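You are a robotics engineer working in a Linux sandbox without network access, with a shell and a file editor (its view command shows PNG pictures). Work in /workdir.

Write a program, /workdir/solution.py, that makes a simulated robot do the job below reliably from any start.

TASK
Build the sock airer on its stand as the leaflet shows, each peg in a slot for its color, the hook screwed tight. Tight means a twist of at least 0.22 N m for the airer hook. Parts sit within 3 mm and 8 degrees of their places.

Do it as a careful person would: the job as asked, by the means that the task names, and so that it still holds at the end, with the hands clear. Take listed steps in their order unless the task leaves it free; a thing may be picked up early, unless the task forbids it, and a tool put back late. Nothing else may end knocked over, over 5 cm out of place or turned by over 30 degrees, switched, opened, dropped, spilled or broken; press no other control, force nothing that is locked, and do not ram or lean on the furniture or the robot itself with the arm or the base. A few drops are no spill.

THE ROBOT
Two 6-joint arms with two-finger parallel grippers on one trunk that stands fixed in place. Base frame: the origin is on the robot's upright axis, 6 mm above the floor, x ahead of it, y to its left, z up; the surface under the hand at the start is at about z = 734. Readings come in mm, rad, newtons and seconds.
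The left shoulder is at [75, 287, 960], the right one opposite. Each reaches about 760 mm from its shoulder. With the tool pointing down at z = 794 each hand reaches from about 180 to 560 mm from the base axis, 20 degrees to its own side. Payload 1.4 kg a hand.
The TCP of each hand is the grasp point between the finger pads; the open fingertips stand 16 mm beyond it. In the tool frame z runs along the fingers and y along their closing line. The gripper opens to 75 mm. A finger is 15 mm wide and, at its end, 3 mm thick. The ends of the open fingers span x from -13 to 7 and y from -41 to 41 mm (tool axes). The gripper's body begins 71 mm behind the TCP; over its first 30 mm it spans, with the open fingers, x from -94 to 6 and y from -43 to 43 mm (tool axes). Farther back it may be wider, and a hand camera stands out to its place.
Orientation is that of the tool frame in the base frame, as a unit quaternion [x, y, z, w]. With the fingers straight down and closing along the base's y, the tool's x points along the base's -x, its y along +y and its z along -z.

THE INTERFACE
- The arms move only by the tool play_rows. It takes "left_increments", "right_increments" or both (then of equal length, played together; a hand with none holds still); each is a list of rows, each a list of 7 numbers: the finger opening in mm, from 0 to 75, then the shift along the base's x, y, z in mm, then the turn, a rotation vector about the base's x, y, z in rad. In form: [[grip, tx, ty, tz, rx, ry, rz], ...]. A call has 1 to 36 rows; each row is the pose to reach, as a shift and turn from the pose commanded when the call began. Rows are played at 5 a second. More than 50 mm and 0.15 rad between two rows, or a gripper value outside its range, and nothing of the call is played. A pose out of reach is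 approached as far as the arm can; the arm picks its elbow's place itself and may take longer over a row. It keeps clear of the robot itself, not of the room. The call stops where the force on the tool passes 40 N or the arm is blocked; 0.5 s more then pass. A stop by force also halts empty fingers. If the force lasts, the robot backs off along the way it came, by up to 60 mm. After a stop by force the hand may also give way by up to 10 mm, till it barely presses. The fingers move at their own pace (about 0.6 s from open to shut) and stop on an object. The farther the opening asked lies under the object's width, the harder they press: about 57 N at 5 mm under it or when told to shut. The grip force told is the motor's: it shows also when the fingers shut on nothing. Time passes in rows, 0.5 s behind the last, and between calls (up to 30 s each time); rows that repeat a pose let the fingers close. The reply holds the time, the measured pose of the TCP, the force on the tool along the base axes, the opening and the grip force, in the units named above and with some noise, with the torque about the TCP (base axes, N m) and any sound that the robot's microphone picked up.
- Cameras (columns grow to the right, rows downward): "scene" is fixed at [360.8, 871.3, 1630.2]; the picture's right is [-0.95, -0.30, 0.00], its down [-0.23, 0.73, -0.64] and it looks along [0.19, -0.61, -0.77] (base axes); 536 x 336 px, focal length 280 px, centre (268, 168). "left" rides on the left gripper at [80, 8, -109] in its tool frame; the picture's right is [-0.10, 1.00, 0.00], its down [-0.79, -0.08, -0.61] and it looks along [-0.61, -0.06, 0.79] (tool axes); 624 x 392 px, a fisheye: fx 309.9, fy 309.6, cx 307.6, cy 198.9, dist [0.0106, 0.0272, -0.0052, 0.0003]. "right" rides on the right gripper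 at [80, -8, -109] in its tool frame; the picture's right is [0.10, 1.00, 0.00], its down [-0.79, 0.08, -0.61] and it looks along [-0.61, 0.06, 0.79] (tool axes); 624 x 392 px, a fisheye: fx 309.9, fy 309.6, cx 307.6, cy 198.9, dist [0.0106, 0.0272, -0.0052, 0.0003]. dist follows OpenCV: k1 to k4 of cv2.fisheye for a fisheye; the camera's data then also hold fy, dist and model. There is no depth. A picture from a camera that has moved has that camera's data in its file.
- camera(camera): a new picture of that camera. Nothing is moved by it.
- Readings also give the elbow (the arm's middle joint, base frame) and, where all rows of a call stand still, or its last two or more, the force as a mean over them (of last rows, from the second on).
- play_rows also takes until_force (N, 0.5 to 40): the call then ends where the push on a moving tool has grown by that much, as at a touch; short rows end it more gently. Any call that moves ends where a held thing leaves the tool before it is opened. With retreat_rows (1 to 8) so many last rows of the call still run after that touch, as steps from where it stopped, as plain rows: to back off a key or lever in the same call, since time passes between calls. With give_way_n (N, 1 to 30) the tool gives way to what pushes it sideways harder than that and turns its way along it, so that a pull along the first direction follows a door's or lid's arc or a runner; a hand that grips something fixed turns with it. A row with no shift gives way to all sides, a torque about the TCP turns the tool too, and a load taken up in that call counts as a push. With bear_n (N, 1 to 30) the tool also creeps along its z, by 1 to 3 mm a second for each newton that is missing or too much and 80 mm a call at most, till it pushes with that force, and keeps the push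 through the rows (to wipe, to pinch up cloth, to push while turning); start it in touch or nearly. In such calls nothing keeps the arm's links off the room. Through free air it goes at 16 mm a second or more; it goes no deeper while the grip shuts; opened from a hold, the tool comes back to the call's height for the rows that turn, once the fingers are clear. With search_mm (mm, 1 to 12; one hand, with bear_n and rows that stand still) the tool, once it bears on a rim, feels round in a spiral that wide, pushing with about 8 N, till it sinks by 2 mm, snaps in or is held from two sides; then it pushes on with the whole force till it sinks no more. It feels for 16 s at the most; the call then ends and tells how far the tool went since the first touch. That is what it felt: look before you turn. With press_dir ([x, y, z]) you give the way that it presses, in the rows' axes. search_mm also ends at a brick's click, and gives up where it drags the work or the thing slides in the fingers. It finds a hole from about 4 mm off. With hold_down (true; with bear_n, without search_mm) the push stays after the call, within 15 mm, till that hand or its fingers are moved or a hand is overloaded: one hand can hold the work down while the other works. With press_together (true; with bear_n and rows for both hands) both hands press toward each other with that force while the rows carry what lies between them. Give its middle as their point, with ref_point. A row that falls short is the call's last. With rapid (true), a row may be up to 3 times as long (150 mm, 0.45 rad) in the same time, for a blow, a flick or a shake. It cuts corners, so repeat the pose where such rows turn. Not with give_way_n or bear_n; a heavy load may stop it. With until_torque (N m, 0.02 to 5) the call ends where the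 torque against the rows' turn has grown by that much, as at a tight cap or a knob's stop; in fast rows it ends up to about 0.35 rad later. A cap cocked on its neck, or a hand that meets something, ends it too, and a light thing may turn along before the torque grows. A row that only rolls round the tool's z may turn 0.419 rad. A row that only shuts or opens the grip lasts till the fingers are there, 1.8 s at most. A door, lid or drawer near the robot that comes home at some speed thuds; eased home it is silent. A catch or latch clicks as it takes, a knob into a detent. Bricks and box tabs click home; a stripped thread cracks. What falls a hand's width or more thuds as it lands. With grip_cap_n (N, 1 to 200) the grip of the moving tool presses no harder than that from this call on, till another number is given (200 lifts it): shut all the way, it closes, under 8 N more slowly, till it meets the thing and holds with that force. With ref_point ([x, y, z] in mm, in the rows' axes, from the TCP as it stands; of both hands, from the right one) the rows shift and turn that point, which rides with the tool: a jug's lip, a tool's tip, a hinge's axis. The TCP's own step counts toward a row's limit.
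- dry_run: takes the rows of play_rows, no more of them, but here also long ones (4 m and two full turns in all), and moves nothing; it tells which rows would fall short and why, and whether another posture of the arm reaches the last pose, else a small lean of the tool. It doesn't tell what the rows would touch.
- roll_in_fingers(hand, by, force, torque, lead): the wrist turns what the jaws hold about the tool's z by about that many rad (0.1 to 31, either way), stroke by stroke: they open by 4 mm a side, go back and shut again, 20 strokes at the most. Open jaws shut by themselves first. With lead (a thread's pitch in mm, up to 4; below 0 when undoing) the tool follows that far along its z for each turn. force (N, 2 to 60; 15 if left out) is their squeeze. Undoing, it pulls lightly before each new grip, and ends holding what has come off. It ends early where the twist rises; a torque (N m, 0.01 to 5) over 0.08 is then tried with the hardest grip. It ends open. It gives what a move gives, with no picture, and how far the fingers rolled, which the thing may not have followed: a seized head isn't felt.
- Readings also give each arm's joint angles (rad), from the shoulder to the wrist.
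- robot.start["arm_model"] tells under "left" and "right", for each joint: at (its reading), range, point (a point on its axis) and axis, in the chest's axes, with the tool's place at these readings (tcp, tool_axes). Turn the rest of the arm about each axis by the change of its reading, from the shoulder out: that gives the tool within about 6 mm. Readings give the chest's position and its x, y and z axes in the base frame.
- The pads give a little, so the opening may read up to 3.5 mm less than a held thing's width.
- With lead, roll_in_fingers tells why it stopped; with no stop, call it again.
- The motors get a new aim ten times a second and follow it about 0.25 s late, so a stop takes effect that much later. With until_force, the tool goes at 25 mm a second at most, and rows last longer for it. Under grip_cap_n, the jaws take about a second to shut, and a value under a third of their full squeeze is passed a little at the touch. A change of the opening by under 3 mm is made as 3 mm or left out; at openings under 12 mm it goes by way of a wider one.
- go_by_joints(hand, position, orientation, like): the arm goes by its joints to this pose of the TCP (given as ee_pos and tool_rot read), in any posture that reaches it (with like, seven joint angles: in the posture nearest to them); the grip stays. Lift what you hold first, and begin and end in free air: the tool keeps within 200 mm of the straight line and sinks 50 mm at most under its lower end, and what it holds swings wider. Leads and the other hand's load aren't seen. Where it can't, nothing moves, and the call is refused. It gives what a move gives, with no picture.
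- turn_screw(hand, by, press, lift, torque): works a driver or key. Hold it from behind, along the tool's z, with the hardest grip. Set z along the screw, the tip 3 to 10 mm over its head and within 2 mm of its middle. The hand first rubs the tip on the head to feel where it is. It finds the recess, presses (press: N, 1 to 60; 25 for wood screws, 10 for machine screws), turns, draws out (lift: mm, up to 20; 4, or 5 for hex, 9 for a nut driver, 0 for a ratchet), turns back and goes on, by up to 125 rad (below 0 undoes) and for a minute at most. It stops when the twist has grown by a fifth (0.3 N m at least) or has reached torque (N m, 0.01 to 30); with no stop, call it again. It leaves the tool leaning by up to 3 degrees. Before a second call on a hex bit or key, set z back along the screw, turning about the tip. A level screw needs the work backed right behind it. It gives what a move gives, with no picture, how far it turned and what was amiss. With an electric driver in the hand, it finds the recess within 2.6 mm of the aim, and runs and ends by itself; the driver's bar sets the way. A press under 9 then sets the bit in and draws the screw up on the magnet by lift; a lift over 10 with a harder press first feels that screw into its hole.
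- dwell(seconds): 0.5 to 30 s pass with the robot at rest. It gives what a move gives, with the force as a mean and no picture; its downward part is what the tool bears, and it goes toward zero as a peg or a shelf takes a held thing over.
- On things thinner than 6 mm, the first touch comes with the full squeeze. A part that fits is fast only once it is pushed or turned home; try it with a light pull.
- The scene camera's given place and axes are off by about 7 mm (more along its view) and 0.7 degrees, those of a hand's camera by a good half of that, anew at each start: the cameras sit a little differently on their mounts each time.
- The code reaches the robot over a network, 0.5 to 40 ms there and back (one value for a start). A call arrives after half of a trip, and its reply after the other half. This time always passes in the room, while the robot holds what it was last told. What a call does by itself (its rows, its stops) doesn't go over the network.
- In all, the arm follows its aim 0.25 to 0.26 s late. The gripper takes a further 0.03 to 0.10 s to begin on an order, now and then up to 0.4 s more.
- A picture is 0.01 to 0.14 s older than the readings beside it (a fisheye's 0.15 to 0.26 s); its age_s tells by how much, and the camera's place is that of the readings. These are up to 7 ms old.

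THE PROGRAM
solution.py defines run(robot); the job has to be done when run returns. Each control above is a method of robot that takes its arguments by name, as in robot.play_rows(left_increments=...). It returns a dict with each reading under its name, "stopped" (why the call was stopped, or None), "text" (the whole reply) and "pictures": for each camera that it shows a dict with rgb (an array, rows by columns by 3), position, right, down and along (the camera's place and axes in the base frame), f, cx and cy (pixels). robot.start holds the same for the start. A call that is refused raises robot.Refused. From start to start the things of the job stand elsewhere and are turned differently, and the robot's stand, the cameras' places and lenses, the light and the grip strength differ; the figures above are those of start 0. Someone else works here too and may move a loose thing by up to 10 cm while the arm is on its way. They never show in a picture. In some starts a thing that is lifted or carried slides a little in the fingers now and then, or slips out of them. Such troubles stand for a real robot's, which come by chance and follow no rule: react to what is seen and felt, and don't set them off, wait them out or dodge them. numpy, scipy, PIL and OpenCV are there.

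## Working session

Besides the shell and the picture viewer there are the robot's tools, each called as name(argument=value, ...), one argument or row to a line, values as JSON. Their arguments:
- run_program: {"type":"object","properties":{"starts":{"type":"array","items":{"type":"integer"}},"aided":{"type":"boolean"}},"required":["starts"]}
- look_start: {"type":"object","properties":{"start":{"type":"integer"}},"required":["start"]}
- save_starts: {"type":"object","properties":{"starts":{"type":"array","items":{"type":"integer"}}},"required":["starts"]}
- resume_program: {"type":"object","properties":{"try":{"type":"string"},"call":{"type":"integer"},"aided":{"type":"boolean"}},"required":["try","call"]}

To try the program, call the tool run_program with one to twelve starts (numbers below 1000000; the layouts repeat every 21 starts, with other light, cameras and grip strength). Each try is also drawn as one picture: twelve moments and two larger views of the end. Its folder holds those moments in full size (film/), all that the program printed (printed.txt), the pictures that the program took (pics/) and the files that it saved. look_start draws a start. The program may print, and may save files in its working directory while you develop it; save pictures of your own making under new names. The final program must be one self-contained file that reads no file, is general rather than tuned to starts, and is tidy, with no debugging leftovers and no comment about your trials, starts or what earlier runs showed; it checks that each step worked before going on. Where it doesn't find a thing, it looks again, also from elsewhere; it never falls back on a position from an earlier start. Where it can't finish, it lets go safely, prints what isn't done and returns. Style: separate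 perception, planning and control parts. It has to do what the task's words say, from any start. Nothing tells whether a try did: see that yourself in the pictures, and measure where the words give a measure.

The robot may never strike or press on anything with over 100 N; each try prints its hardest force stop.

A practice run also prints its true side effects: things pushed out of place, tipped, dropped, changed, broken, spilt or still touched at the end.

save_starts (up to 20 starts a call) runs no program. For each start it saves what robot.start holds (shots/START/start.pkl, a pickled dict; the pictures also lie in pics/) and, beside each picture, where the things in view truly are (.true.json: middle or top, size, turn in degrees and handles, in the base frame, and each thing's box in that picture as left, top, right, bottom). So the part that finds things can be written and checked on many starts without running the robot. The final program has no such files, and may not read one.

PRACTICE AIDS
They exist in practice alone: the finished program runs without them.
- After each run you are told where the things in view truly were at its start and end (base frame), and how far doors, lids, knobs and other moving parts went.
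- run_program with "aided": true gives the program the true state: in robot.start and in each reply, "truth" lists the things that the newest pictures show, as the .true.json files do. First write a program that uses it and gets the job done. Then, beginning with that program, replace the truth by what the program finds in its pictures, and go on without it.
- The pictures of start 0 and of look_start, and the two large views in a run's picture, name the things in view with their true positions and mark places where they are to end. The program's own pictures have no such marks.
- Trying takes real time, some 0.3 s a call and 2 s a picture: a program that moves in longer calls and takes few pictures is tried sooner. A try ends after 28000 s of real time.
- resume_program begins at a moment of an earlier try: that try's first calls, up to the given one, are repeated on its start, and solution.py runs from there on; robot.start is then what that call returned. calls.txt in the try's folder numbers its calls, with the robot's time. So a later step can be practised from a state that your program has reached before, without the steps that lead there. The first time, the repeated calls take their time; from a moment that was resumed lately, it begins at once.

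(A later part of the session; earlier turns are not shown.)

```bash
cd /workdir && cat src/d_pictures.py src/e_world.py
```

```text
# =============================================================================
# Perception 1: pictures, and the edges in them that a model of the scene predicts.
# =============================================================================

# Colours of top faces against a white table, by material.
COLOURS = np.array([(1.0, 1.0, 1.0), (0.98, 0.84, 0.52), (0.56, 0.37, 0.24), (0.40, 0.41, 0.47), (0.7, 0.7, 0.7),
                    (1.0, 0.88, 0.33), (0.26, 0.45, 0.80), (0.76, 0.22, 0.18), (0.36, 0.68, 0.43)])
GAMMA = 1.7
SIDE_SHADE = 0.68
LIGHTNESS_WEIGHT = 0.55


def features(rgb):
    """Log lightness, yellowness and redness."""
    r, g, b = np.moveaxis(np.maximum(rgb, 0) + 0.05, -1, 0)
    return np.stack([LIGHTNESS_WEIGHT * np.log((r + g + b) / 3), np.log((r + g) / (2 * b)), np.log(r / g)], -1)


class Lens:
    def __init__(self, data):
        self.f = np.array([data['f'], data.get('fy', data['f'])])
        self.centre = np.array([data['cx'], data['cy']])
        self.k = np.array(data['dist'])
        self.size = np.array(data['rgb'].shape[1::-1])

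    def bend(self, t):
        k, t2 = self.k, t * t
        return (t * (1 + t2 * (k[0] + t2 * (k[1] + t2 * (k[2] + t2 * k[3])))),
                1 + t2 * (3 * k[0] + t2 * (5 * k[1] + t2 * (7 * k[2] + 9 * t2 * k[3]))))

    def project(self, p):
        r = np.hypot(p[..., 0], p[..., 1]) + 1e-9
        return self.centre + self.f * p[..., :2] * (self.bend(np.arctan2(r, p[..., 2]))[0] / r)[..., None]

    def jacobian(self, p):
        """Pixels per mm along the camera's axes: (n, 2, 3)."""
        return np.stack([self.project(p + 0.05 * e) - self.project(p - 0.05 * e) for e in np.eye(3)], -1) * 10

    def rays(self, uv):
        xy = (np.asarray(uv, float) - self.centre) / self.f
        r = np.linalg.norm(xy, axis=-1) + 1e-9
        t = r.copy()
        for _ in range(5):
            value, slope = self.bend(t)
            t = t - (value - r) / slope
        return np.concatenate([xy * (np.sin(t) / r)[..., None], np.cos(t)[..., None]], -1)


def cast(solids, origin, rays):
    """First hits of rays on (shape, pose, scale) solids: distance, material, how far the face looks up."""
    depth = np.full(len(rays), np.inf)
    material = np.full(len(rays), TABLE)
    up = np.ones(len(rays))
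    for shape, t, scale in solids:
        o = (origin - t[:3, 3]) @ t[:3, :3] / scale
        d = rays @ t[:3, :3] / scale + 1e-12
        a, b = (shape.low - o) / d, (shape.high - o) / d
        near = np.flatnonzero(np.maximum(np.minimum(a, b).max(1), 0) < np.maximum(a, b).min(1))
        if not len(near):
            continue
        normals = shape.planes[..., :3]
        rate = np.einsum('skc,nc->nsk', normals, d[near]) + 1e-12
        crossing = -(normals @ o + shape.planes[..., 3]) / rate
        entries = np.where(rate < 0, crossing, -np.inf)
        enter = entries.max(2)
        enter[(enter > np.where(rate > 0, crossing, np.inf).min(2)) | (enter < 0)] = np.inf
        rows, piece = np.arange(len(near)), enter.argmin(1)
        closer = enter[rows, piece] < depth[near]
        rows, piece, near = rows[closer], piece[closer], near[closer]
        depth[near], material[near] = enter[rows, piece], shape.material[piece]
        up[near] = np.abs(normals[piece, entries[rows, piece].argmax(1)] @ t[2, :3])
    return depth, material, up


@dataclass
class Edges:
    """Edge samples of one body in one picture. Point and tangent are in the body's frame."""
    point: np.ndarray
    tangent: np.ndarray
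    pixel: np.ndarray
    normal: np.ndarray
    rounding: np.ndarray
    contrast: np.ndarray

    def pick(self, keep):
        return Edges(*(values[keep] for values in vars(self).values()))


class Picture:
    def __init__(self, data, mount, gap):
        self.lens = Lens(data)
        rgb = data['rgb'].astype(np.float32)
        self.mask_gripper(mount, gap)
        some = rgb[::4, ::4][self.free[::4, ::4]]
        paleness = some.min(1)
        low, high = np.percentile(paleness, (65, 95))
        self.rgb = rgb / np.median(some[(paleness >= low) & (paleness <= high)], axis=0).astype(np.float32)
        self.light = self.rgb ** GAMMA
        self.features = features(cv2.GaussianBlur(self.rgb, (0, 0), 0.6)).astype(np.float32)

    def mask_gripper(self, mount, gap, margin=2):
        width, height = self.lens.size
        hidden = np.zeros((height, width), np.uint8)
        rail = self.lens.project(apply(inv(mount), np.linspace((8, -64, -59), (8, 64, -59), 12)))
        outlines = [self.lens.project(apply(inv(mount), finger_outline(side, gap))) for side in (-1, 1)]
        for outline in outlines + [np.r_[rail, [(rail[-1, 0], height), (rail[0, 0], height)]]]:
            cv2.fillPoly(hidden, [outline.round().astype(np.int32)], 1)
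        v, u = np.mgrid[:height, :width]
        in_lens = np.hypot(u - self.lens.centre[0], v - self.lens.centre[1]) < 1.12 * self.lens.f[0]
        self.free = in_lens & (cv2.dilate(hidden, np.ones((2 * margin + 1,) * 2, np.uint8)) == 0)

    def is_free(self, uv):
        inside = np.all((uv > 2) & (uv < self.lens.size - 3), axis=-1)
        u, v = np.moveaxis(np.where(inside[..., None], uv, 0).round().astype(int), -1, 0)
        return inside & self.free[v, u]

    @staticmethod
    def sample(image, uv):
        return cv2.remap(image, uv.astype(np.float32), None, cv2.INTER_LINEAR, borderMode=cv2.BORDER_REPLICATE)

    def predict_edges(self, camera, solid, solids):
        """The edges of a body that show from this camera pose, with the contrast to expect across them."""
        shape, t, scale = solid
        e = shape.edges
        to_camera = inv(camera) @ t
        p = apply(to_camera, e[:, :3] * scale)
        tangent, face_a, face_b = (e[:, k:k + 3] @ to_camera[:3, :3].T for k in (3, 6, 9))
        view = unit(p)
        front_a, front_b = -(face_a * view).sum(1), -(face_b * view).sum(1)
        is_hole, radius = e[:, 12] < 0, np.maximum(e[:, 12], 0)
        crease = (front_a > 0) & (front_b > 0)
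        keep = np.where(is_hole, front_a > 0.25, np.maximum(front_a, front_b) > 0.02) & ~(crease & (radius > 0))
        keep &= (view[:, 2] > 0.3) & (np.abs((tangent * view).sum(1)) < 0.97) & self.is_free(self.lens.project(p))
        index = np.flatnonzero(keep)
        p, tangent, face_a, face_b, view, is_hole, radius = (
            v[index] for v in (p, tangent, face_a, face_b, view, is_hole, radius))
        across = unit(np.cross(tangent, view))
        across *= np.where((across * (face_a + face_b)).sum(1) < 0, -1, 1)[:, None]
        jacobian = self.lens.jacobian(p)
        along = unit(np.einsum('nij,nj->ni', jacobian, tangent))
        normal = np.c_[-along[:, 1], along[:, 0]]
        gain = np.einsum('ni,nij,nj->n', normal, jacobian, across)
        normal *= np.sign(gain)[:, None]
        rounding = np.abs(gain) * radius * scale
        pixel = self.lens.project(p) + normal * rounding[:, None]

        distance = np.linalg.norm(p, axis=1)
        offsets = np.stack([-1.6 - 0.5 * rounding, 1.6 + 0.5 * rounding, 0 * rounding - 0.05], 1)
        rays = self.lens.rays(pixel[:, None] + offsets[..., None] * normal[:, None]).reshape(-1, 3)
        depth, material, up = (v.reshape(-1, 3) for v in cast(solids, camera[:3, 3], rays @ camera[:3, :3].T))
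        colour = COLOURS[material[:, :2]] * (SIDE_SHADE + (1 - SIDE_SHADE) * up[:, :2])[..., None]
        contrast = features(colour[:, 1]) - features(colour[:, 0])
        inward = np.sign(np.einsum('ni,nij,nj->n', normal, jacobian, face_b))
        contrast[is_hole] = np.outer(inward[is_hole], (-0.4, 0, 0))
        seen = (depth[:, 2] > distance - 2.5 - 3 * radius) & (depth[:, :2].min(1) > distance - 14)
        seen &= (material[:, :2] != STEEL).all(1) & (material[:, :2] == e[index, 13:14]).any(1)
        seen &= np.linalg.norm(contrast, axis=1) > 0.1
        return Edges(e[index, :3], e[index, 3:6], pixel, normal, rounding, contrast).pick(seen)

    def find_edges(self, edges, reach):
        """Moves each predicted edge onto the best step of the expected kind within `reach` pixels."""
        if not len(edges.point):
            return edges
        steps = np.arange(-2 * int(reach + 3.5), 2 * int(reach + 3.5) + 1) / 2
        uv = edges.pixel[:, None] + steps[:, None] * edges.normal[:, None]
        size = np.linalg.norm(edges.contrast, axis=1)
        profile = np.einsum('nkc,nc->nk', self.sample(self.features, uv), edges.contrast / size[:, None])
        rise = np.zeros_like(profile)
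        rise[:, 2:-2] = (profile[:, 4:] - profile[:, :-4]) / size[:, None]
        peak = (rise >= np.roll(rise, 1, 1)) & (rise > np.roll(rise, -1, 1)) & (rise > 0.22) & (np.abs(steps) <= reach)
        score = np.where(peak & self.is_free(uv), np.minimum(rise, 0.8) * np.exp(-0.7 * (steps / reach) ** 2), 0)
        best = score.argmax(1)
        found = score.max(1) > 0
        edges, offset = edges.pick(found), steps[best[found]]
        if not len(offset):
            return edges
        near = np.arange(-4, 5) / 2
        for _ in range(2):
            rgb = self.sample(self.light, edges.pixel[:, None] + (offset[:, None] + near)[..., None] * edges.normal[:, None])
            step = rgb[:, -2:].mean(1) - rgb[:, :2].mean(1)
            slope = np.maximum(np.einsum('nkc,nc->nk', np.diff(rgb, axis=1), step), 0) ** 2 + 1e-12
            offset = offset + slope @ (near[1:] - 0.25) / slope.sum(1)
        edges.pixel = edges.pixel + offset[:, None] * edges.normal
        return edges


# =============================================================================
# Perception 2: one Kalman filter over the arms' errors, the kit's scale and every body's pose.
# =============================================================================

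PIXEL_SIGMA = 0.5
FULL_WEIGHT_EDGES = 40


def sigmas(x, y, z, roll, pitch, yaw):
    return np.array([x, y, z, roll * DEG, pitch * DEG, yaw * DEG])


@dataclass(eq=False)
class Body:
    """A thing whose pose is kept relative to its parent: the table (None), another body or an arm."""
    name: str
    shape: Shape
    block: slice
    parent: object = None
    local: np.ndarray = None
    sigma: np.ndarray = None

    @property
    def root(self):
        return self.parent.root if isinstance(self.parent, Body) else self


@dataclass
class Posture:
    """What an arm reads, and the way each joint last went."""
    q: np.ndarray
    last_way: np.ndarray
    gap: float


@dataclass
class View:
    arm: Arm
    posture: Posture
    picture: Picture
    support: dict = field(default_factory=dict)


class World:
    SCALE, HEIGHT = 2 * len(ERROR_SIGMA), 2 * len(ERROR_SIGMA) + 1

    def __init__(self, start, table_guess):
        n = len(ERROR_SIGMA)
        self.arms = {side: Arm(start, side) for side in HANDS}
        self.blocks = {self.arms[side]: slice(k * n, (k + 1) * n) for k, side in enumerate(HANDS)}
        self.postures, self.last_seen_from = {}, {}
        self.bodies = []
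        self.sigma = np.r_[ERROR_SIGMA, ERROR_SIGMA, 0.06, 10.0]
        self.cov = np.diag(self.sigma ** 2)
        self.set_state(np.r_[np.zeros(2 * n), 1.0, table_guess])

    def set_state(self, x):
        self.x = x
        self.scale, self.table = x[self.SCALE], x[self.HEIGHT]
        for arm, block in self.blocks.items():
            arm.errors = x[block]

    # ----- bodies

    def add(self, name, shape, parent, local, sigma):
        body = Body(name, shape, slice(len(self.x), len(self.x) + 6))
        self.set_state(np.r_[self.x, np.zeros(6)])
        self.cov = np.pad(self.cov, (0, 6))
        self.attach(body, parent, local, sigma)
        return body

    def attach(self, body, parent, local, sigma):
        """Gives a body a new place, forgetting what was known of the old one."""
        body.parent, body.local, body.sigma = parent, np.array(local), sigma
        self.cov[body.block] = 0
        self.cov[:, body.block] = 0
        self.loosen(body, sigma)
        if body not in self.bodies:
            self.bodies.append(body)

    def loosen(self, body, sigma):
        self.cov[body.block, body.block] += np.diag(sigma ** 2)

    def lose(self, body):
        if body in self.bodies:
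            self.bodies.remove(body)

    def local_pose(self, body):
        d = self.x[body.block]
        return body.local @ pose(d[:3], rot(d[3:]))

    def sized(self, t):
        return pose(t[:3, 3] * self.scale, t[:3, :3])

    def tool(self, arm):
        posture = self.postures[arm]
        return arm.true_tool(posture.q, posture.last_way)

    def pose_of(self, body):
        local = self.local_pose(body)
        if body.parent is None:
            return shifted(local, Z * self.table)
        if isinstance(body.parent, Arm):
            return self.tool(body.parent) @ local
        return self.pose_of(body.parent) @ self.sized(local)

    def solid(self, body):
        return body.shape, self.pose_of(body), self.scale

    def camera(self, view):
        return view.arm.true_tool(view.posture.q, view.posture.last_way) @ view.arm.mount()

    # ----- how things move with the state: rows are a twist about the world's origin, and growth

    @staticmethod
    def twist_at(point):
        return np.block([[np.eye(3), skew(point)], [np.zeros((3, 3)), np.eye(3)]])

    def arm_motion(self, arm, posture, with_mount):
        def place(errors):
            t = arm.true_tool(posture.q, posture.last_way, errors)
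            return t @ arm.mount(errors) if with_mount else t

        here = place(arm.errors)
        steps = np.array([place(arm.errors + step) for step in 1e-5 * np.eye(len(ERROR_SIGMA))])
        spin = steps[:, :3, :3] @ here[:3, :3].T
        motion = np.zeros((7, len(self.x)))
        motion[:6, self.blocks[arm]] = self.twist_at(here[:3, 3]) @ np.c_[
            steps[:, :3, 3] - here[:3, 3], spin[:, 2, 1], spin[:, 0, 2], spin[:, 1, 0]].T * 1e5
        return motion

    def body_motion(self, body, tool_motions):
        t = self.pose_of(body)
        if isinstance(body.parent, Body):
            motion = self.body_motion(body.parent, tool_motions)
        else:
            motion = np.zeros((7, len(self.x)))
            if body.parent is None:
                motion[2, self.HEIGHT] = 1
            else:
                if body.parent not in tool_motions:
                    tool_motions[body.parent] = self.arm_motion(body.parent, self.postures[body.parent], False)
                motion += tool_motions[body.parent]
            motion[:3, self.SCALE], motion[6, self.SCALE] = -t[:3, 3] / self.scale, 1 / self.scale
        motion[:6, body.block] = self.twist_at(t[:3, 3]) @ np.kron(np.eye(2), t[:3, :3])
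        return motion

    def relative_motions(self, view, bodies):
        camera, tools = self.arm_motion(view.arm, view.posture, True), {}
        return {body: self.body_motion(body, tools) - camera for body in bodies}

    # ----- measuring

    def arrive(self, view):
        """What an arm's error model doesn't explain changes as the arm goes elsewhere."""
        before = self.last_seen_from.get(view.arm)
        self.last_seen_from[view.arm] = view.posture.q
        if before is not None:
            distance = norm(view.posture.q - before)
            kept = math.exp(-distance / 0.6 - min(0.08, 40 * distance))
            block = np.arange(len(self.x))[self.blocks[view.arm]][DRIFT]
            self.x[block] *= kept
            self.cov[block] *= kept
            self.cov[:, block] *= kept
            self.cov[block, block] += (1 - kept ** 2) * ERROR_SIGMA[DRIFT] ** 2

    def residuals(self, view, body, edges):
        """How far found edges lie from the model's, and how that goes with the body's motion."""
        camera, lens = self.camera(view), view.picture.lens
        points = apply(self.pose_of(body), edges.point * self.scale)
        seen = apply(inv(camera), points)
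        miss = ((edges.pixel - lens.project(seen)) * edges.normal).sum(1) - edges.rounding
        gain = np.einsum('ni,nij->nj', edges.normal, lens.jacobian(seen)) @ camera[:3, :3].T
        return miss, np.c_[gain, np.cross(points, gain), (points * gain).sum(1)]

    def solve(self, view, matches, prior, spreads):
        """Moves the state to the best fit of prior and edges; returns the information in the edges."""
        motions = self.relative_motions(view, matches)
        information = np.zeros_like(self.cov)
        for spread in spreads:
            information, pull = np.zeros_like(self.cov), np.zeros(len(self.x))
            for body, edges in matches.items():
                miss, gain = self.residuals(view, body, edges)
                weight = 1 / (1 + (miss / (2 * spread)) ** 2) ** 2
                weight *= min(1, FULL_WEIGHT_EDGES / (weight.sum() + 1e-9)) / spread ** 2
                used = np.flatnonzero(np.any(motions[body], axis=0))
                rows = gain @ motions[body][:, used]
                information[np.ix_(used, used)] += rows.T @ (rows * weight[:, None])
                pull[used] += rows.T @ (weight * miss)
            self.move_to_best(prior, information, pull)
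        return information

    def move_to_best(self, prior, information, pull):
        pull = pull + information @ (self.x - prior)
        self.set_state(prior + self.cov @ np.linalg.solve(np.eye(len(prior)) + information @ self.cov, pull))

    def commit(self, information):
        cov = np.linalg.solve(np.eye(len(self.x)) + self.cov @ information, self.cov)
        self.cov = (cov + cov.T) / 2
        for body in self.bodies:
            body.local = self.local_pose(body)
            self.x[body.block] = 0

    def fit_points(self, view, body, points, pixels, spread):
        """Fits points of a body, in its own frame, to where they show."""
        n, prior = len(points), self.x.copy()
        edges = Edges(np.tile(points, (2, 1)), np.zeros((2 * n, 3)), np.tile(pixels, (2, 1)), np.repeat(np.eye(2), n, 0),
                      np.zeros(2 * n), np.zeros((2 * n, 3)))
        for factor in (30, 8, 2, 1):
            information = self.solve(view, {body: edges}, prior, [factor * spread])
        self.commit(information)

    def fit_fingers(self, view):
        """Finds how the camera sits on the gripper from the outline of the open fingers."""
        picture, arm, prior = view.picture, view.arm, self.x.copy()
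        outlines = [finger_outline(side, view.posture.gap)[4:-11] for side in (-1, 1)]
        points = np.concatenate([(outline[1:] + outline[:-1]) / 2 for outline in outlines])
        steps = np.concatenate([side * np.diff(outline, axis=0) for side, outline in zip((-1, 1), outlines)])
        block = np.arange(len(prior))[self.blocks[arm]][MOUNT]
        picture.free = np.ones_like(picture.free)
        for reach in (20, 12, 6, 3, 2):
            mount = arm.mount()
            pixel = picture.lens.project(apply(inv(mount), points))
            along = unit(picture.lens.project(apply(inv(mount), points + 0.1 * steps)) - pixel)
            edges = picture.find_edges(Edges(points, steps, pixel, along[:, ::-1] * (1, -1), np.zeros(len(points)),
                                             np.tile((0.6, 0, 0), (len(points), 1))), reach)
            seen = apply(inv(mount), edges.point)
            miss = ((edges.pixel - picture.lens.project(seen)) * edges.normal).sum(1)
            gain = -np.einsum('ni,nij->nj', edges.normal, picture.lens.jacobian(seen)) @ mount[:3, :3].T
            rows = np.zeros((len(miss), len(prior)))
            rows[:, block] = np.c_[gain, np.cross(edges.point - mount[:3, 3], gain)]
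            weight = 0.2 / (1 + (miss / (reach / 2)) ** 2) ** 2
            information = rows.T @ (rows * weight[:, None])
            self.move_to_best(prior, information, rows.T @ (weight * miss))
        self.commit(information)
        picture.mask_gripper(arm.mount(), view.posture.gap)

    def fit(self, view, bodies=None, reaches=(7, 3.5, 2)):
        """Fits the model's edges to a picture. A body that doesn't show as expected is left out."""
        bodies = list(self.bodies if bodies is None else bodies)
        prior, picture = self.x.copy(), view.picture
        while True:
            for reach in reaches:
                camera, solids = self.camera(view), {body: self.solid(body) for body in self.bodies}
                expected = {body: picture.predict_edges(camera, solids[body], solids.values()) for body in bodies}
                expected = {body: edges for body, edges in expected.items() if len(edges.point) >= 6}
                matches = {body: picture.find_edges(edges, reach) for body, edges in expected.items()}
                information = self.solve(view, matches, prior, [max(PIXEL_SIGMA, reach / k) for k in (2.5, 4, 7)])
            for body, edges in matches.items():
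                view.support[body] = Support.of(expected[body], edges.pick(np.abs(self.residuals(view, body, edges)[0]) < 1.2))
            bodies = [body for body in matches if view.support[body].share > 0.4]
            if len(bodies) == len(matches):
                return self.commit(information)
            self.set_state(prior.copy())

    def start_over(self):
        """Keeps the estimates as starting values but forgets how sure they were."""
        sigma = np.r_[self.sigma, np.zeros(len(self.x) - len(self.sigma))]
        for body in self.bodies:
            sigma[body.block] = body.sigma
        self.cov = np.diag(sigma ** 2)

    def anchor(self, body):
        """Pins the frame to the table and to a body that doesn't move."""
        information = np.zeros_like(self.cov)
        for k, sigma in ((self.HEIGHT, 0.01), (body.block.start, 0.01), (body.block.start + 1, 0.01), (body.block.start + 5, 1e-4)):
            information[k, k] = sigma ** -2
        self.commit(information)


@dataclass
class Support:
    """How many edges of a body should show in a picture, and what share of them does; also for its crosswise edges alone."""
    count: int = 0
    share: float = 0.0
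    cross_count: int = 0
    cross_share: float = 0.0

    @staticmethod
    def of(expected, found):
        cross, cross_found = (int((np.abs(edges.tangent[:, 0]) < 0.7).sum()) for edges in (expected, found))
        return Support(len(expected.point), len(found.point) / len(expected.point), cross, cross_found / max(cross, 1))
```

```bash
cd /workdir && cat src/f_detect.py src/g_space.py src/j_control.py src/l_job.py; cat ns.py dev.py off.py t9.py solution.py
```

```text
# =============================================================================
# Perception 3: finding things of which nothing is known yet.
# =============================================================================

def colour_masks(picture):
    _, yellowness, redness = np.moveaxis(picture.features, -1, 0)
    bright = picture.rgb.max(2) > 0.25
    masks = {YELLOW: (yellowness > 0.3) & (redness < 0.25) & (redness > -0.08),
             BLUE: (yellowness < -0.27) & (redness < -0.12),
             RED: redness > 0.42,
             GREEN: (redness < -0.25) & (yellowness > -0.15)}
    return {colour: mask & picture.free & (bright | (colour == GREEN)) for colour, mask in masks.items()}


def blobs(picture, camera, height, colours, sizes):
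    """Patches of a colour whose size, at this height, is within the given range: colour, pixel, place."""
    found, masks = [], colour_masks(picture)
    for colour in colours:
        mask = cv2.morphologyEx(masks[colour].astype(np.uint8), cv2.MORPH_OPEN, np.ones((3, 3), np.uint8))
        _, _, stats, centres = cv2.connectedComponentsWithStats(mask)
        for area, pixel in zip(stats[1:, 4], centres[1:]):
            ray = camera[:3, :3] @ picture.lens.rays(pixel)
            distance = (height - camera[2, 3]) / min(ray[2], -1e-3)
            if area >= 15 and sizes[0] < math.sqrt(area) * distance / picture.lens.f[0] < sizes[1]:
                found.append((colour, pixel, camera[:3, 3] + distance * ray))
    return found


def find_rack(picture, camera, table):
    """Matches the pattern of peg caps. Returns the rack's pose on the table, cap centres in its frame, and their pixels."""
    caps = np.array([slot + Z * CAP[2] / 2 for slot, _ in RACK_SLOTS])
    found = blobs(picture, camera, table + caps[0, 2], PEGS, (12, 32))
    if len(found) < 7:
        return None
    model, seen = caps[:, 0] + 1j * caps[:, 1], np.array([complex(*place[:2]) for _, _, place in found])
    alike = np.array([colour for _, colour in RACK_SLOTS])[:, None] == [colour for colour, _, _ in found]
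    best = (6, None)
    for (a, i), (b, j) in itertools.combinations(np.argwhere(alike), 2):
        if not 0 < abs(model[a] - model[b]) < 120:
            continue
        turn = (seen[i] - seen[j]) / (model[a] - model[b])
        if 0.75 < abs(turn) < 1.35:
            origin = seen[i] - turn * model[a]
            distance = np.where(alike, np.abs((origin + turn * model)[:, None] - seen), np.inf)
            score = np.maximum(0, 1 - (distance.min(1) / 22) ** 2).sum()
            if score > best[0]:
                best = score, (origin, turn, distance)
    if best[1] is None:
        return None
    origin, turn, distance = best[1]
    matched = distance.min(1) < 18
    pixels = np.array([pixel for _, pixel, _ in found])[distance.argmin(1)]
    return flat_pose((origin.real, origin.imag, 0), np.angle(turn)), caps[matched], pixels[matched]


def material_odds(picture):
    """For each pixel, how much it looks like table, wood, the brown strip, the dark stand or the green knob."""
    lightness, yellowness, redness = np.moveaxis(picture.features, -1, 0)

    def within(value, low, high, soft):
        return np.clip(np.minimum(value - low, high - value) / soft + 0.5, 0, 1)

    return {TABLE: within(lightness, -0.2, 1, 0.1) * within(yellowness, -0.13, 0.13, 0.08) * within(redness, -0.07, 0.07, 0.04),
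            WOOD: within(lightness, -0.42, 1, 0.1) * within(yellowness, 0.2, 1.2, 0.1) * within(redness, 0.03, 0.27, 0.05),
            BROWN: within(lightness, -0.9, -0.2, 0.1) * within(yellowness, 0.15, 1.2, 0.1) * within(redness, 0.2, 0.7, 0.08),
            DARK: within(lightness, -2, -0.3, 0.1) * within(yellowness, -0.3, 0.12, 0.08) * within(redness, -0.14, 0.1, 0.05),
            GREEN: within(yellowness, -0.15, 0.8, 0.1) * within(redness, -1.2, -0.22, 0.1)}


def uncovered(picture, camera, solids):
    """The free pixels that none of these solids covers."""
    covered = np.zeros(picture.free.shape, np.uint8)
    for shape, t, scale in solids:
        for piece in shape.pieces:
            points = apply(inv(camera) @ t, (piece[:, None] + piece).reshape(-1, 3) * scale / 2)
            if points[:, 2].min() > 0:
                cv2.fillConvexPoly(covered, cv2.convexHull(picture.lens.project(points).round().astype(np.int32)), 1)
    return picture.free & (cv2.dilate(covered, np.ones((3, 3), np.uint8)) == 0)


class TopView:
    """What the pictures show on a level plane, as maps of each material. Sights are (picture, camera, usable pixels)."""

    CELL, CORNER, SIZE = 2.5, np.array([-350.0, -750.0]), (540, 780)

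    def __init__(self, sights, height):
        points = np.dstack([self.CORNER + self.CELL * np.dstack(np.indices(self.SIZE)), np.full(self.SIZE, height)])
        self.weight = np.zeros(self.SIZE, np.float32)
        self.maps = {}
        for picture, camera, usable in sights:
            seen = apply(inv(camera), points).astype(np.float32)
            uv = picture.lens.project(seen).astype(np.float32)
            distance = np.linalg.norm(seen, axis=-1)
            steepness = (camera[2, 3] - height) / distance
            weight = cv2.remap(usable.astype(np.float32), uv, None, cv2.INTER_NEAREST) * (steepness > 0.35)
            weight *= steepness ** 4 * (400 / np.maximum(distance, 200)) ** 2
            self.weight += weight
            for material, odds in material_odds(picture).items():
                self.maps[material] = self.maps.get(material, 0) + weight * cv2.remap(odds, uv, None, cv2.INTER_LINEAR)
        self.maps = {material: total / (self.weight + 1e-6) for material, total in self.maps.items()}
        self.maps[None] = np.maximum(self.maps[TABLE], 0.6 * (self.weight == 0))

    def at(self, material, xy):
        cell = np.clip(((xy - self.CORNER) / self.CELL).round().astype(int), 0, np.array(self.SIZE) - 1)
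        return self.maps[material][cell[..., 0], cell[..., 1]]

    def places(self, material, stride=1):
        return self.CORNER + self.CELL * stride * np.argwhere(self.maps[material][::stride, ::stride] > 0.4)
# =============================================================================
# Planning 1: free space, ways through it, and places to look from.
# =============================================================================

TRUNK = pose((-20, 0, 700)), np.array([150.0, 400.0, 230.0])
FAR = 60.0


def poses(positions, rotations):
    t = np.tile(np.eye(4), np.broadcast_shapes(np.shape(positions)[:-1], np.shape(rotations)[:-2]) + (1, 1))
    t[..., :3, 3], t[..., :3, :3] = positions, rotations
    return t


def grid(*axes):
    return np.array(list(itertools.product(*axes)), float).T


def shape_balls(shape, scale):
    """Points along the edges of a shape's bounds, as balls."""
    points = []
    for lo, hi in shape.bounds:
        longest = np.argmax(hi - lo)
        points += itertools.product(*(np.linspace(lo[k], hi[k], 2 + int((hi[k] - lo[k]) / 14) * (k == longest)) for k in range(3)))
    return np.c_[np.array(points) * scale, np.zeros(len(points))]


def carried(balls, t):
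    return np.c_[apply(t, balls[:, :3]), balls[:, 3]]


class Space:
    """The table and boxes on it. Solids are (shape, pose, scale)."""

    def __init__(self, floor, solids, boxes=()):
        boxes = [TRUNK, *boxes] + [(t @ pose(scale * (lo + hi) / 2), scale * (hi - lo) / 2)
                                   for shape, t, scale in solids for lo, hi in shape.bounds]
        self.floor = floor
        self.frames, self.halves = np.array([inv(t) for t, _ in boxes]), np.array([half for _, half in boxes])

    def box_distances(self, points, near=slice(None)):
        frames = self.frames[near]
        local = (points @ frames[:, :3, :3].reshape(-1, 3).T).reshape(len(points), -1, 3) + frames[:, :3, 3]
        beyond = np.abs(local) - self.halves[near]
        return np.sqrt((np.maximum(beyond, 0) ** 2).sum(2)) + np.minimum(beyond.max(2), 0)

    def clearance(self, t, balls, floor=True):
        """The least distance of balls that ride with each pose from anything, up to FAR."""
        middle = (balls[:, :3].min(0) + balls[:, :3].max(0)) / 2
        size = (np.linalg.norm(balls[:, :3] - middle, axis=1) + balls[:, 3]).max()
        result = []
        for one in np.reshape(t, (-1, 4, 4)):
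            points = apply(one, balls[:, :3])
            lowest = (points[:, 2] - balls[:, 3]).min()
            least = min(FAR, lowest - self.floor if floor else FAR)
            near = self.box_distances(apply(one, middle[None]))[0] < size + FAR
            if near.any():
                least = min(least, (self.box_distances(points, near).min(1) - balls[:, 3]).min())
            result.append(least)
        return np.reshape(result, np.shape(t)[:-2])


def joint_line(arm, waypoints, length=32.0, turn=0.11):
    """Postures along straight lines in joint space, in steps of at most this length and turn; without the first."""
    path = []
    for a, b in zip(waypoints[:-1], waypoints[1:]):
        t = arm.fk(np.linspace(a, b, 9))
        spin = np.arccos(np.clip((np.einsum('nij,nij->n', t[1:, :3, :3], t[:-1, :3, :3]) - 1) / 2, -1, 1))
        steps = 8 * max(np.linalg.norm(np.diff(t[:, :3, 3], axis=0), axis=1).max() / length, spin.max() / turn)
        path.append(np.linspace(a, b, max(1, math.ceil(steps)) + 1)[1:])
    return np.concatenate(path)


def find_way(arm, start, goal, space, balls):
    """Waypoints from one posture to another that keep clear, by raising the arm as far as needed."""
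    ends = space.clearance(arm.true_tool(np.array([start, goal])), balls)
    places = arm.fk(np.array([start, goal]))[:, :3, 3]

    def raised(q, height, back):
        t = arm.fk(q)
        inward = unit((arm.foot - t[:3, 3]) * (1, 1, 0))
        for extra in range(0, 130, 10):
            via = arm.ik(shifted(t, Z * height + inward * (back + extra)))
            if via[2] > min(q[2], 0.55):
                break
        return np.clip(via, arm.low + 0.03, arm.high - 0.03)

    best = (-np.inf, None)
    for top, back in ((None, 0), (25, 0), (60, 0), (100, 20), (150, 40), (100, 110), (210, 60)):
        waypoints = [start, goal]
        if top is not None:
            waypoints[1:1] = [raised(q, places[:, 2].max() + top - place[2], back) for q, place in zip((start, goal), places)]
        path = joint_line(arm, waypoints, 16, 0.08)
        away = np.linalg.norm(arm.fk(path)[:, None, :3, 3] - places, axis=2)
        needed = np.minimum(24, (np.minimum(ends, 24) - 4 + 0.2 * away).min(1))
        spare = (space.clearance(arm.true_tool(path), balls) - needed).min()
        if spare > best[0]:
            best = spare, waypoints
        if spare >= 0:
            break
    return best[1] if best[0] > -10 else None


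def posture_at(arm, azimuth, radius, height, pitch, roll=0.0):
    """The posture with the tool leaning outward at this place; azimuth is toward the arm's own side."""
    heading = rot(Z * arm.sign * azimuth)
    t = pose(arm.foot + heading @ (radius, 0, height), heading @ rot(-Y * pitch) @ rot(Z * roll) @ DOWN)
    return arm.ik(t)


def viewpoints(arm, lens, point, distance, roll=None):
    """Postures that show a point ahead of the fingers, the steepest and nearest first."""
    rolls = np.arange(-105, 106, 35) * DEG if roll is None else [roll]
    pitch, lean, spin, away = grid(np.arange(-10, 56, 8) * DEG, np.arange(-24, 25, 12) * DEG, rolls, distance * np.array([1, 1.15, 1.35, 1.6, 2]))
    heading = math.atan2(*(point - arm.foot)[1::-1])
    r = turns(2, heading) @ turns(1, -pitch) @ turns(0, lean) @ turns(2, spin) @ DOWN
    mount = arm.mount()
    sight = r @ (mount[:3, :3] @ lens.rays(lens.centre - (0, 0.27 * lens.f[1])))
    q = arm.readings_for(poses(point - sight * away[:, None] - r @ mount[:3, 3], r))
    cost = away / distance + 2.5 * (1 + sight[:, 2]) + 0.15 * np.abs(spin) + 0.3 * np.abs(lean)
    return q[[k for k in np.argsort(cost) if arm.slack(q[k]) > 0.1 and q[k, 2] > 0.6]]
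# =============================================================================
# Control: one hand's moves, on soft joints with friction.
# =============================================================================

MOST_ROWS = 36


class Trouble(Exception):
    """A step that didn't work out."""


class Hand:
    def __init__(self, robot, world, side):
        self.robot, self.world, self.side, self.arm = robot, world, side, world.arms[side]
        self.reply, self.grip, self.held = robot.start, FULL_GAP, None
        self.aim = self.arm.joints_from(robot.start)
        world.postures[self.arm] = Posture(self.aim, np.zeros(6), robot.start[side + '_finger_gap'])
        data = robot.start['pictures'][side]
        axes = Rotation.from_matrix(np.array([data['right'], data['down'], data['along']]).T).as_matrix()
        self.arm.camera_mount = inv(self.arm.fk(self.aim)) @ pose(data['position'], axes)
        self.lens = Lens(data)

    @property
    def q(self):
        return self.world.postures[self.arm].q

    @property
    def gap(self):
        return self.world.postures[self.arm].gap

    @property
    def tool(self):
        return self.world.tool(self.arm)

    def look(self):
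        data = self.robot.camera(camera=self.side)['pictures'][self.side]
        return View(self.arm, self.world.postures[self.arm], Picture(data, self.arm.mount(), self.gap))

    def play(self, aims, **options):
        """Plays rows that command these postures. Returns why they were cut short, or None."""
        for first in range(0, len(aims), MOST_ROWS):
            part, here = aims[first:first + MOST_ROWS], self.arm.fk(self.aim)
            rows = [[float(self.grip), *difference(t, here).tolist()] for t in self.arm.fk(part)]
            self.reply = self.robot.play_rows(**{self.side + '_increments': rows}, **options)
            before, q = self.world.postures[self.arm], self.arm.joints_from(self.reply)
            last_way = before.last_way
            for step in (np.diff(part, axis=0) if np.abs(q - before.q).max() > 0.05 and len(part) > 1 else [q - before.q]):
                last_way = np.clip(last_way + step / 0.0015, -1, 1)
            self.world.postures[self.arm] = Posture(q, last_way, self.reply[self.side + '_finger_gap'])
            trouble = self.reply['stopped'] or ('short' if 'out of reach' in self.reply['text'] else None)
            self.aim = q if trouble else part[-1]
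            if trouble:
                return trouble
        return None

    def travel(self, waypoints):
        path = joint_line(self.arm, [self.aim, *waypoints[1:]])
        return self.play(np.r_[path[:-1], np.linspace(path[-2] if len(path) > 1 else self.aim, path[-1], 6)[[3, 5]]])

    def set_grip(self, gap):
        self.grip = float(np.clip(gap, 0, FULL_GAP))
        return self.play(np.array([self.aim] * 2))
# =============================================================================
# The job.
# =============================================================================

TABLE_GUESS = 734.0
UNSEEN_HEIGHT = 115.0
ON_TABLE = sigmas(8, 8, 0.15, 0.2, 0.05, 3)
IN_SLOT = sigmas(0.6, 0.6, 0.15, 0.8, 0.8, 1.5)


class Scout:
    """Moves the cameras about and keeps the world's model up to date."""

    def __init__(self, robot):
        self.world = World(robot.start, TABLE_GUESS)
        self.hands = [Hand(robot, self.world, side) for side in HANDS]
        self.rack, self.stand, self.pegs = None, None, []
        self.parked = set()

    def space(self, without=()):
        world = self.world
        floor = world.table + (0 if self.stand else UNSEEN_HEIGHT)
        return Space(floor, [world.solid(body) for body in world.bodies if body not in without and not isinstance(body.root.parent, Arm)])

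    def balls(self, hand):
        return gripper_balls(max(hand.gap, hand.grip))

    def go(self, hand, q):
        way = find_way(hand.arm, hand.q, q, self.space(), self.balls(hand))
        if way is None:
            raise Trouble('no free way')
        trouble = hand.travel(way)
        if trouble:
            raise Trouble(trouble)

    def use(self, hand):
        """Gets the other hand out of this one's way."""
        for other in self.hands:
            if other is not hand and other not in self.parked:
                self.go(other, posture_at(other.arm, 50 * DEG, 260, 1030, 5 * DEG))
                self.parked.add(other)
        self.parked.discard(hand)

    def look_from(self, hand, q):
        self.use(hand)
        self.go(hand, q)
        return hand.look()

    def look_at(self, hand, point, distance, roll=None):
        space, balls = self.space(), self.balls(hand)
        for q in viewpoints(hand.arm, hand.lens, point, distance, roll):
            if space.clearance(hand.arm.true_tool(q), balls) > 30:
                return self.look_from(hand, q)
        return None

    def sight_rack(self, view):
        world = self.world
        found = find_rack(view.picture, world.camera(view), world.table)
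        if found is None:
            return False
        place, caps, pixels = found
        if self.rack is None:
            self.rack = world.add('rack', RACK, None, place, sigmas(40, 40, 0.15, 0.05, 0.05, 10))
            self.pegs = [world.add('peg', PEGS[colour], self.rack, pose(slot), IN_SLOT) for slot, colour in RACK_SLOTS]
        world.arrive(view)
        world.fit_points(view, self.rack, caps, pixels, 2.0)
        world.fit(view)
        return True

    def calibrate(self):
        world, views = self.world, []
        for hand in self.hands:
            view = hand.look()
            world.fit_fingers(view)
            views.append(view)
        for view in views[::-1]:
            if self.rack is None:
                self.sight_rack(view)
        for azimuth, hand in itertools.product((-15, -45, 15, 45), self.hands[::-1]):
            if self.rack is None:
                self.sight_rack(self.look_from(hand, posture_at(hand.arm, azimuth * DEG, 320, 1030, 15 * DEG)))
        if self.rack is None:
            raise Trouble('the peg rack is not in sight')
        for hand in self.hands[::-1]:
            for roll, distance in ((0, 330), (-80, 250), (-35, 360), (35, 240), (80, 310)):
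                view = self.look_at(hand, apply(world.pose_of(self.rack), Z * RACK_SIZE[2]), distance, roll * DEG)
                if view:
                    ok = self.sight_rack(view)
                    print(int(ok), end='')
                    views.append(view)
        return views
import glob
def load(pat='abcdefghijklm'):
    ns={}
    src=''
    for f in sorted(glob.glob('/workdir/src/*.py')):
        if f.split('/')[-1][0] in pat: exec(compile(open(f).read(),f,'exec'),ns)
    return ns
import glob,pickle,time,sys
def build(parts='abcdefghijklm'):
    return '\n\n'.join(open(f).read().rstrip()+'\n' for f in sorted(glob.glob('/workdir/src/*.py')) if f.split('/')[-1][0] in parts)
import os;os.environ['OMP_NUM_THREADS']='1'
import ns,pickle,numpy as np,sys,cv2,glob,time
N=ns.load();globals().update({k:v for k,v in N.items() if not k.startswith('_')})
from mont import mont
np.set_printoptions(precision=2,suppress=True,linewidth=200)
def survey_dir(k): return sorted(glob.glob(f'runs/00[89]_start{k}')+glob.glob(f'runs/010_start{k}'))[-1]
def boot(k):
    s,LOG=pickle.load(open(survey_dir(k)+'/log.pkl','rb'))
    class R: start=s
    S=Scout(R);W=S.world;views=[]
    for i,(h,q,way,gap,data) in enumerate(LOG):
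        A=W.arms[h];v=View(A,Posture(q,way,gap),Picture(data,A.mount(),gap));v.rgb=data['rgb'];views.append(v)
        if i<2: W.fit_fingers(v)
        elif i<len(LOG)-20: S.sight_rack(v)
    W.start_over()
    for v in views[:2]: W.fit_fingers(v)
    for v in views: W.arrive(v);W.fit(v)
    return S,W,views
from off import *
ims=[]
for k in map(int,sys.argv[1:]):
    t=time.time();S,W,views=boot(k);t1=time.time()
    sol=[W.solid(b) for b in W.bodies]
    T=TopView([(v.picture,W.camera(v),uncovered(v.picture,W.camera(v),sol)) for v in views],W.table+8)
    im=sum(T.maps[m][...,None]*np.array(c) for m,c in((TABLE,(200,200,200)),(WOOD,(0,220,255)),(BROWN,(0,0,200)),(DARK,(160,60,0)),(GREEN,(0,255,0))))
    ims.append(np.clip(im,0,255).astype(np.uint8)[::-1,::-1].copy());print(k,W.scale,W.table,t1-t,time.time()-t1)
mont(ims,'v/a.png',2,1)
import sys,time,pickle,os
os.environ['OMP_NUM_THREADS']='1'
sys.path.insert(0,'/workdir')
import ns
globals().update({k:v for k,v in ns.load().items() if not k.startswith('_')})
def run(robot):
    t0=time.time();LOG=[]
    def look(self):
        data=self.robot.camera(camera=self.side)['pictures'][self.side];p=self.world.postures[self.arm]
        LOG.append((self.side,p.q,p.last_way,p.gap,data))
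        return View(self.arm,p,Picture(data,self.arm.mount(),self.gap))
    Hand.look=look
    s=Scout(robot)
    try:
        s.calibrate();n=len(LOG)
        for hand in s.hands:
            az=(-45,-15,15,45,75,105) if hand.side=='left' else (35,5,-25,-55)
            for a in az: s.look_from(hand,posture_at(hand.arm,a*DEG,330,1040,10*DEG))
            az=(90,65,40,15,-10,-35) if hand.side=='left' else (-50,-25,0,25)
            for a in az: s.look_from(hand,posture_at(hand.arm,a*DEG,520,1010,25*DEG))
    finally:
        pickle.dump((robot.start,LOG),open('log.pkl','wb'));print(time.time()-t0,len(LOG))
```

```bash
cd /workdir && sed -i 's/elif i<len(LOG)-20/elif i<12/' off.py && cat mont.py && python3 t9.py 0 3 9 15
```

```text
import sys, cv2, numpy as np
def mont(files, out, cols, scale=1.0, crop=None):
    ims=[]
    for f in files:
        im=cv2.imread(f) if isinstance(f,str) else f
        if crop: im=im[crop[1]:crop[3],crop[0]:crop[2]]
        im=cv2.resize(im,None,fx=scale,fy=scale,interpolation=cv2.INTER_CUBIC if scale>1 else cv2.INTER_AREA)
        if isinstance(f,str): cv2.putText(im,'/'.join(f.split('/')[-3:]).replace('/pics/',' ')[:-4],(3,12),0,0.4,(0,255,255),1)
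        ims.append(im)
    h=max(i.shape[0] for i in ims); w=max(i.shape[1] for i in ims)
    rows=(len(ims)+cols-1)//cols
    M=np.zeros((rows*h,cols*w,3),np.uint8)
    for k,i in enumerate(ims):
        M[k//cols*h:k//cols*h+i.shape[0],k%cols*w:k%cols*w+i.shape[1]]=i
    cv2.imwrite(out,M)
if __name__=='__main__':
    a=sys.argv
    crop=None if a[4]=='-' else [int(x) for x in a[4].split(',')]
    mont(a[5:],a[1],int(a[2]),float(a[3]),crop)
0 0.9894212000761462 734.7553883758166 9.233354568481445 2.0392322540283203
3 1.0006359289874858 736.8729197846644 8.875944137573242 1.4669153690338135
9 1.0432269190643695 742.146312032389 8.418450117111206 1.5686030387878418
15 0.9337660685651145 739.7193482220018 7.640974044799805 1.4226126670837402
```

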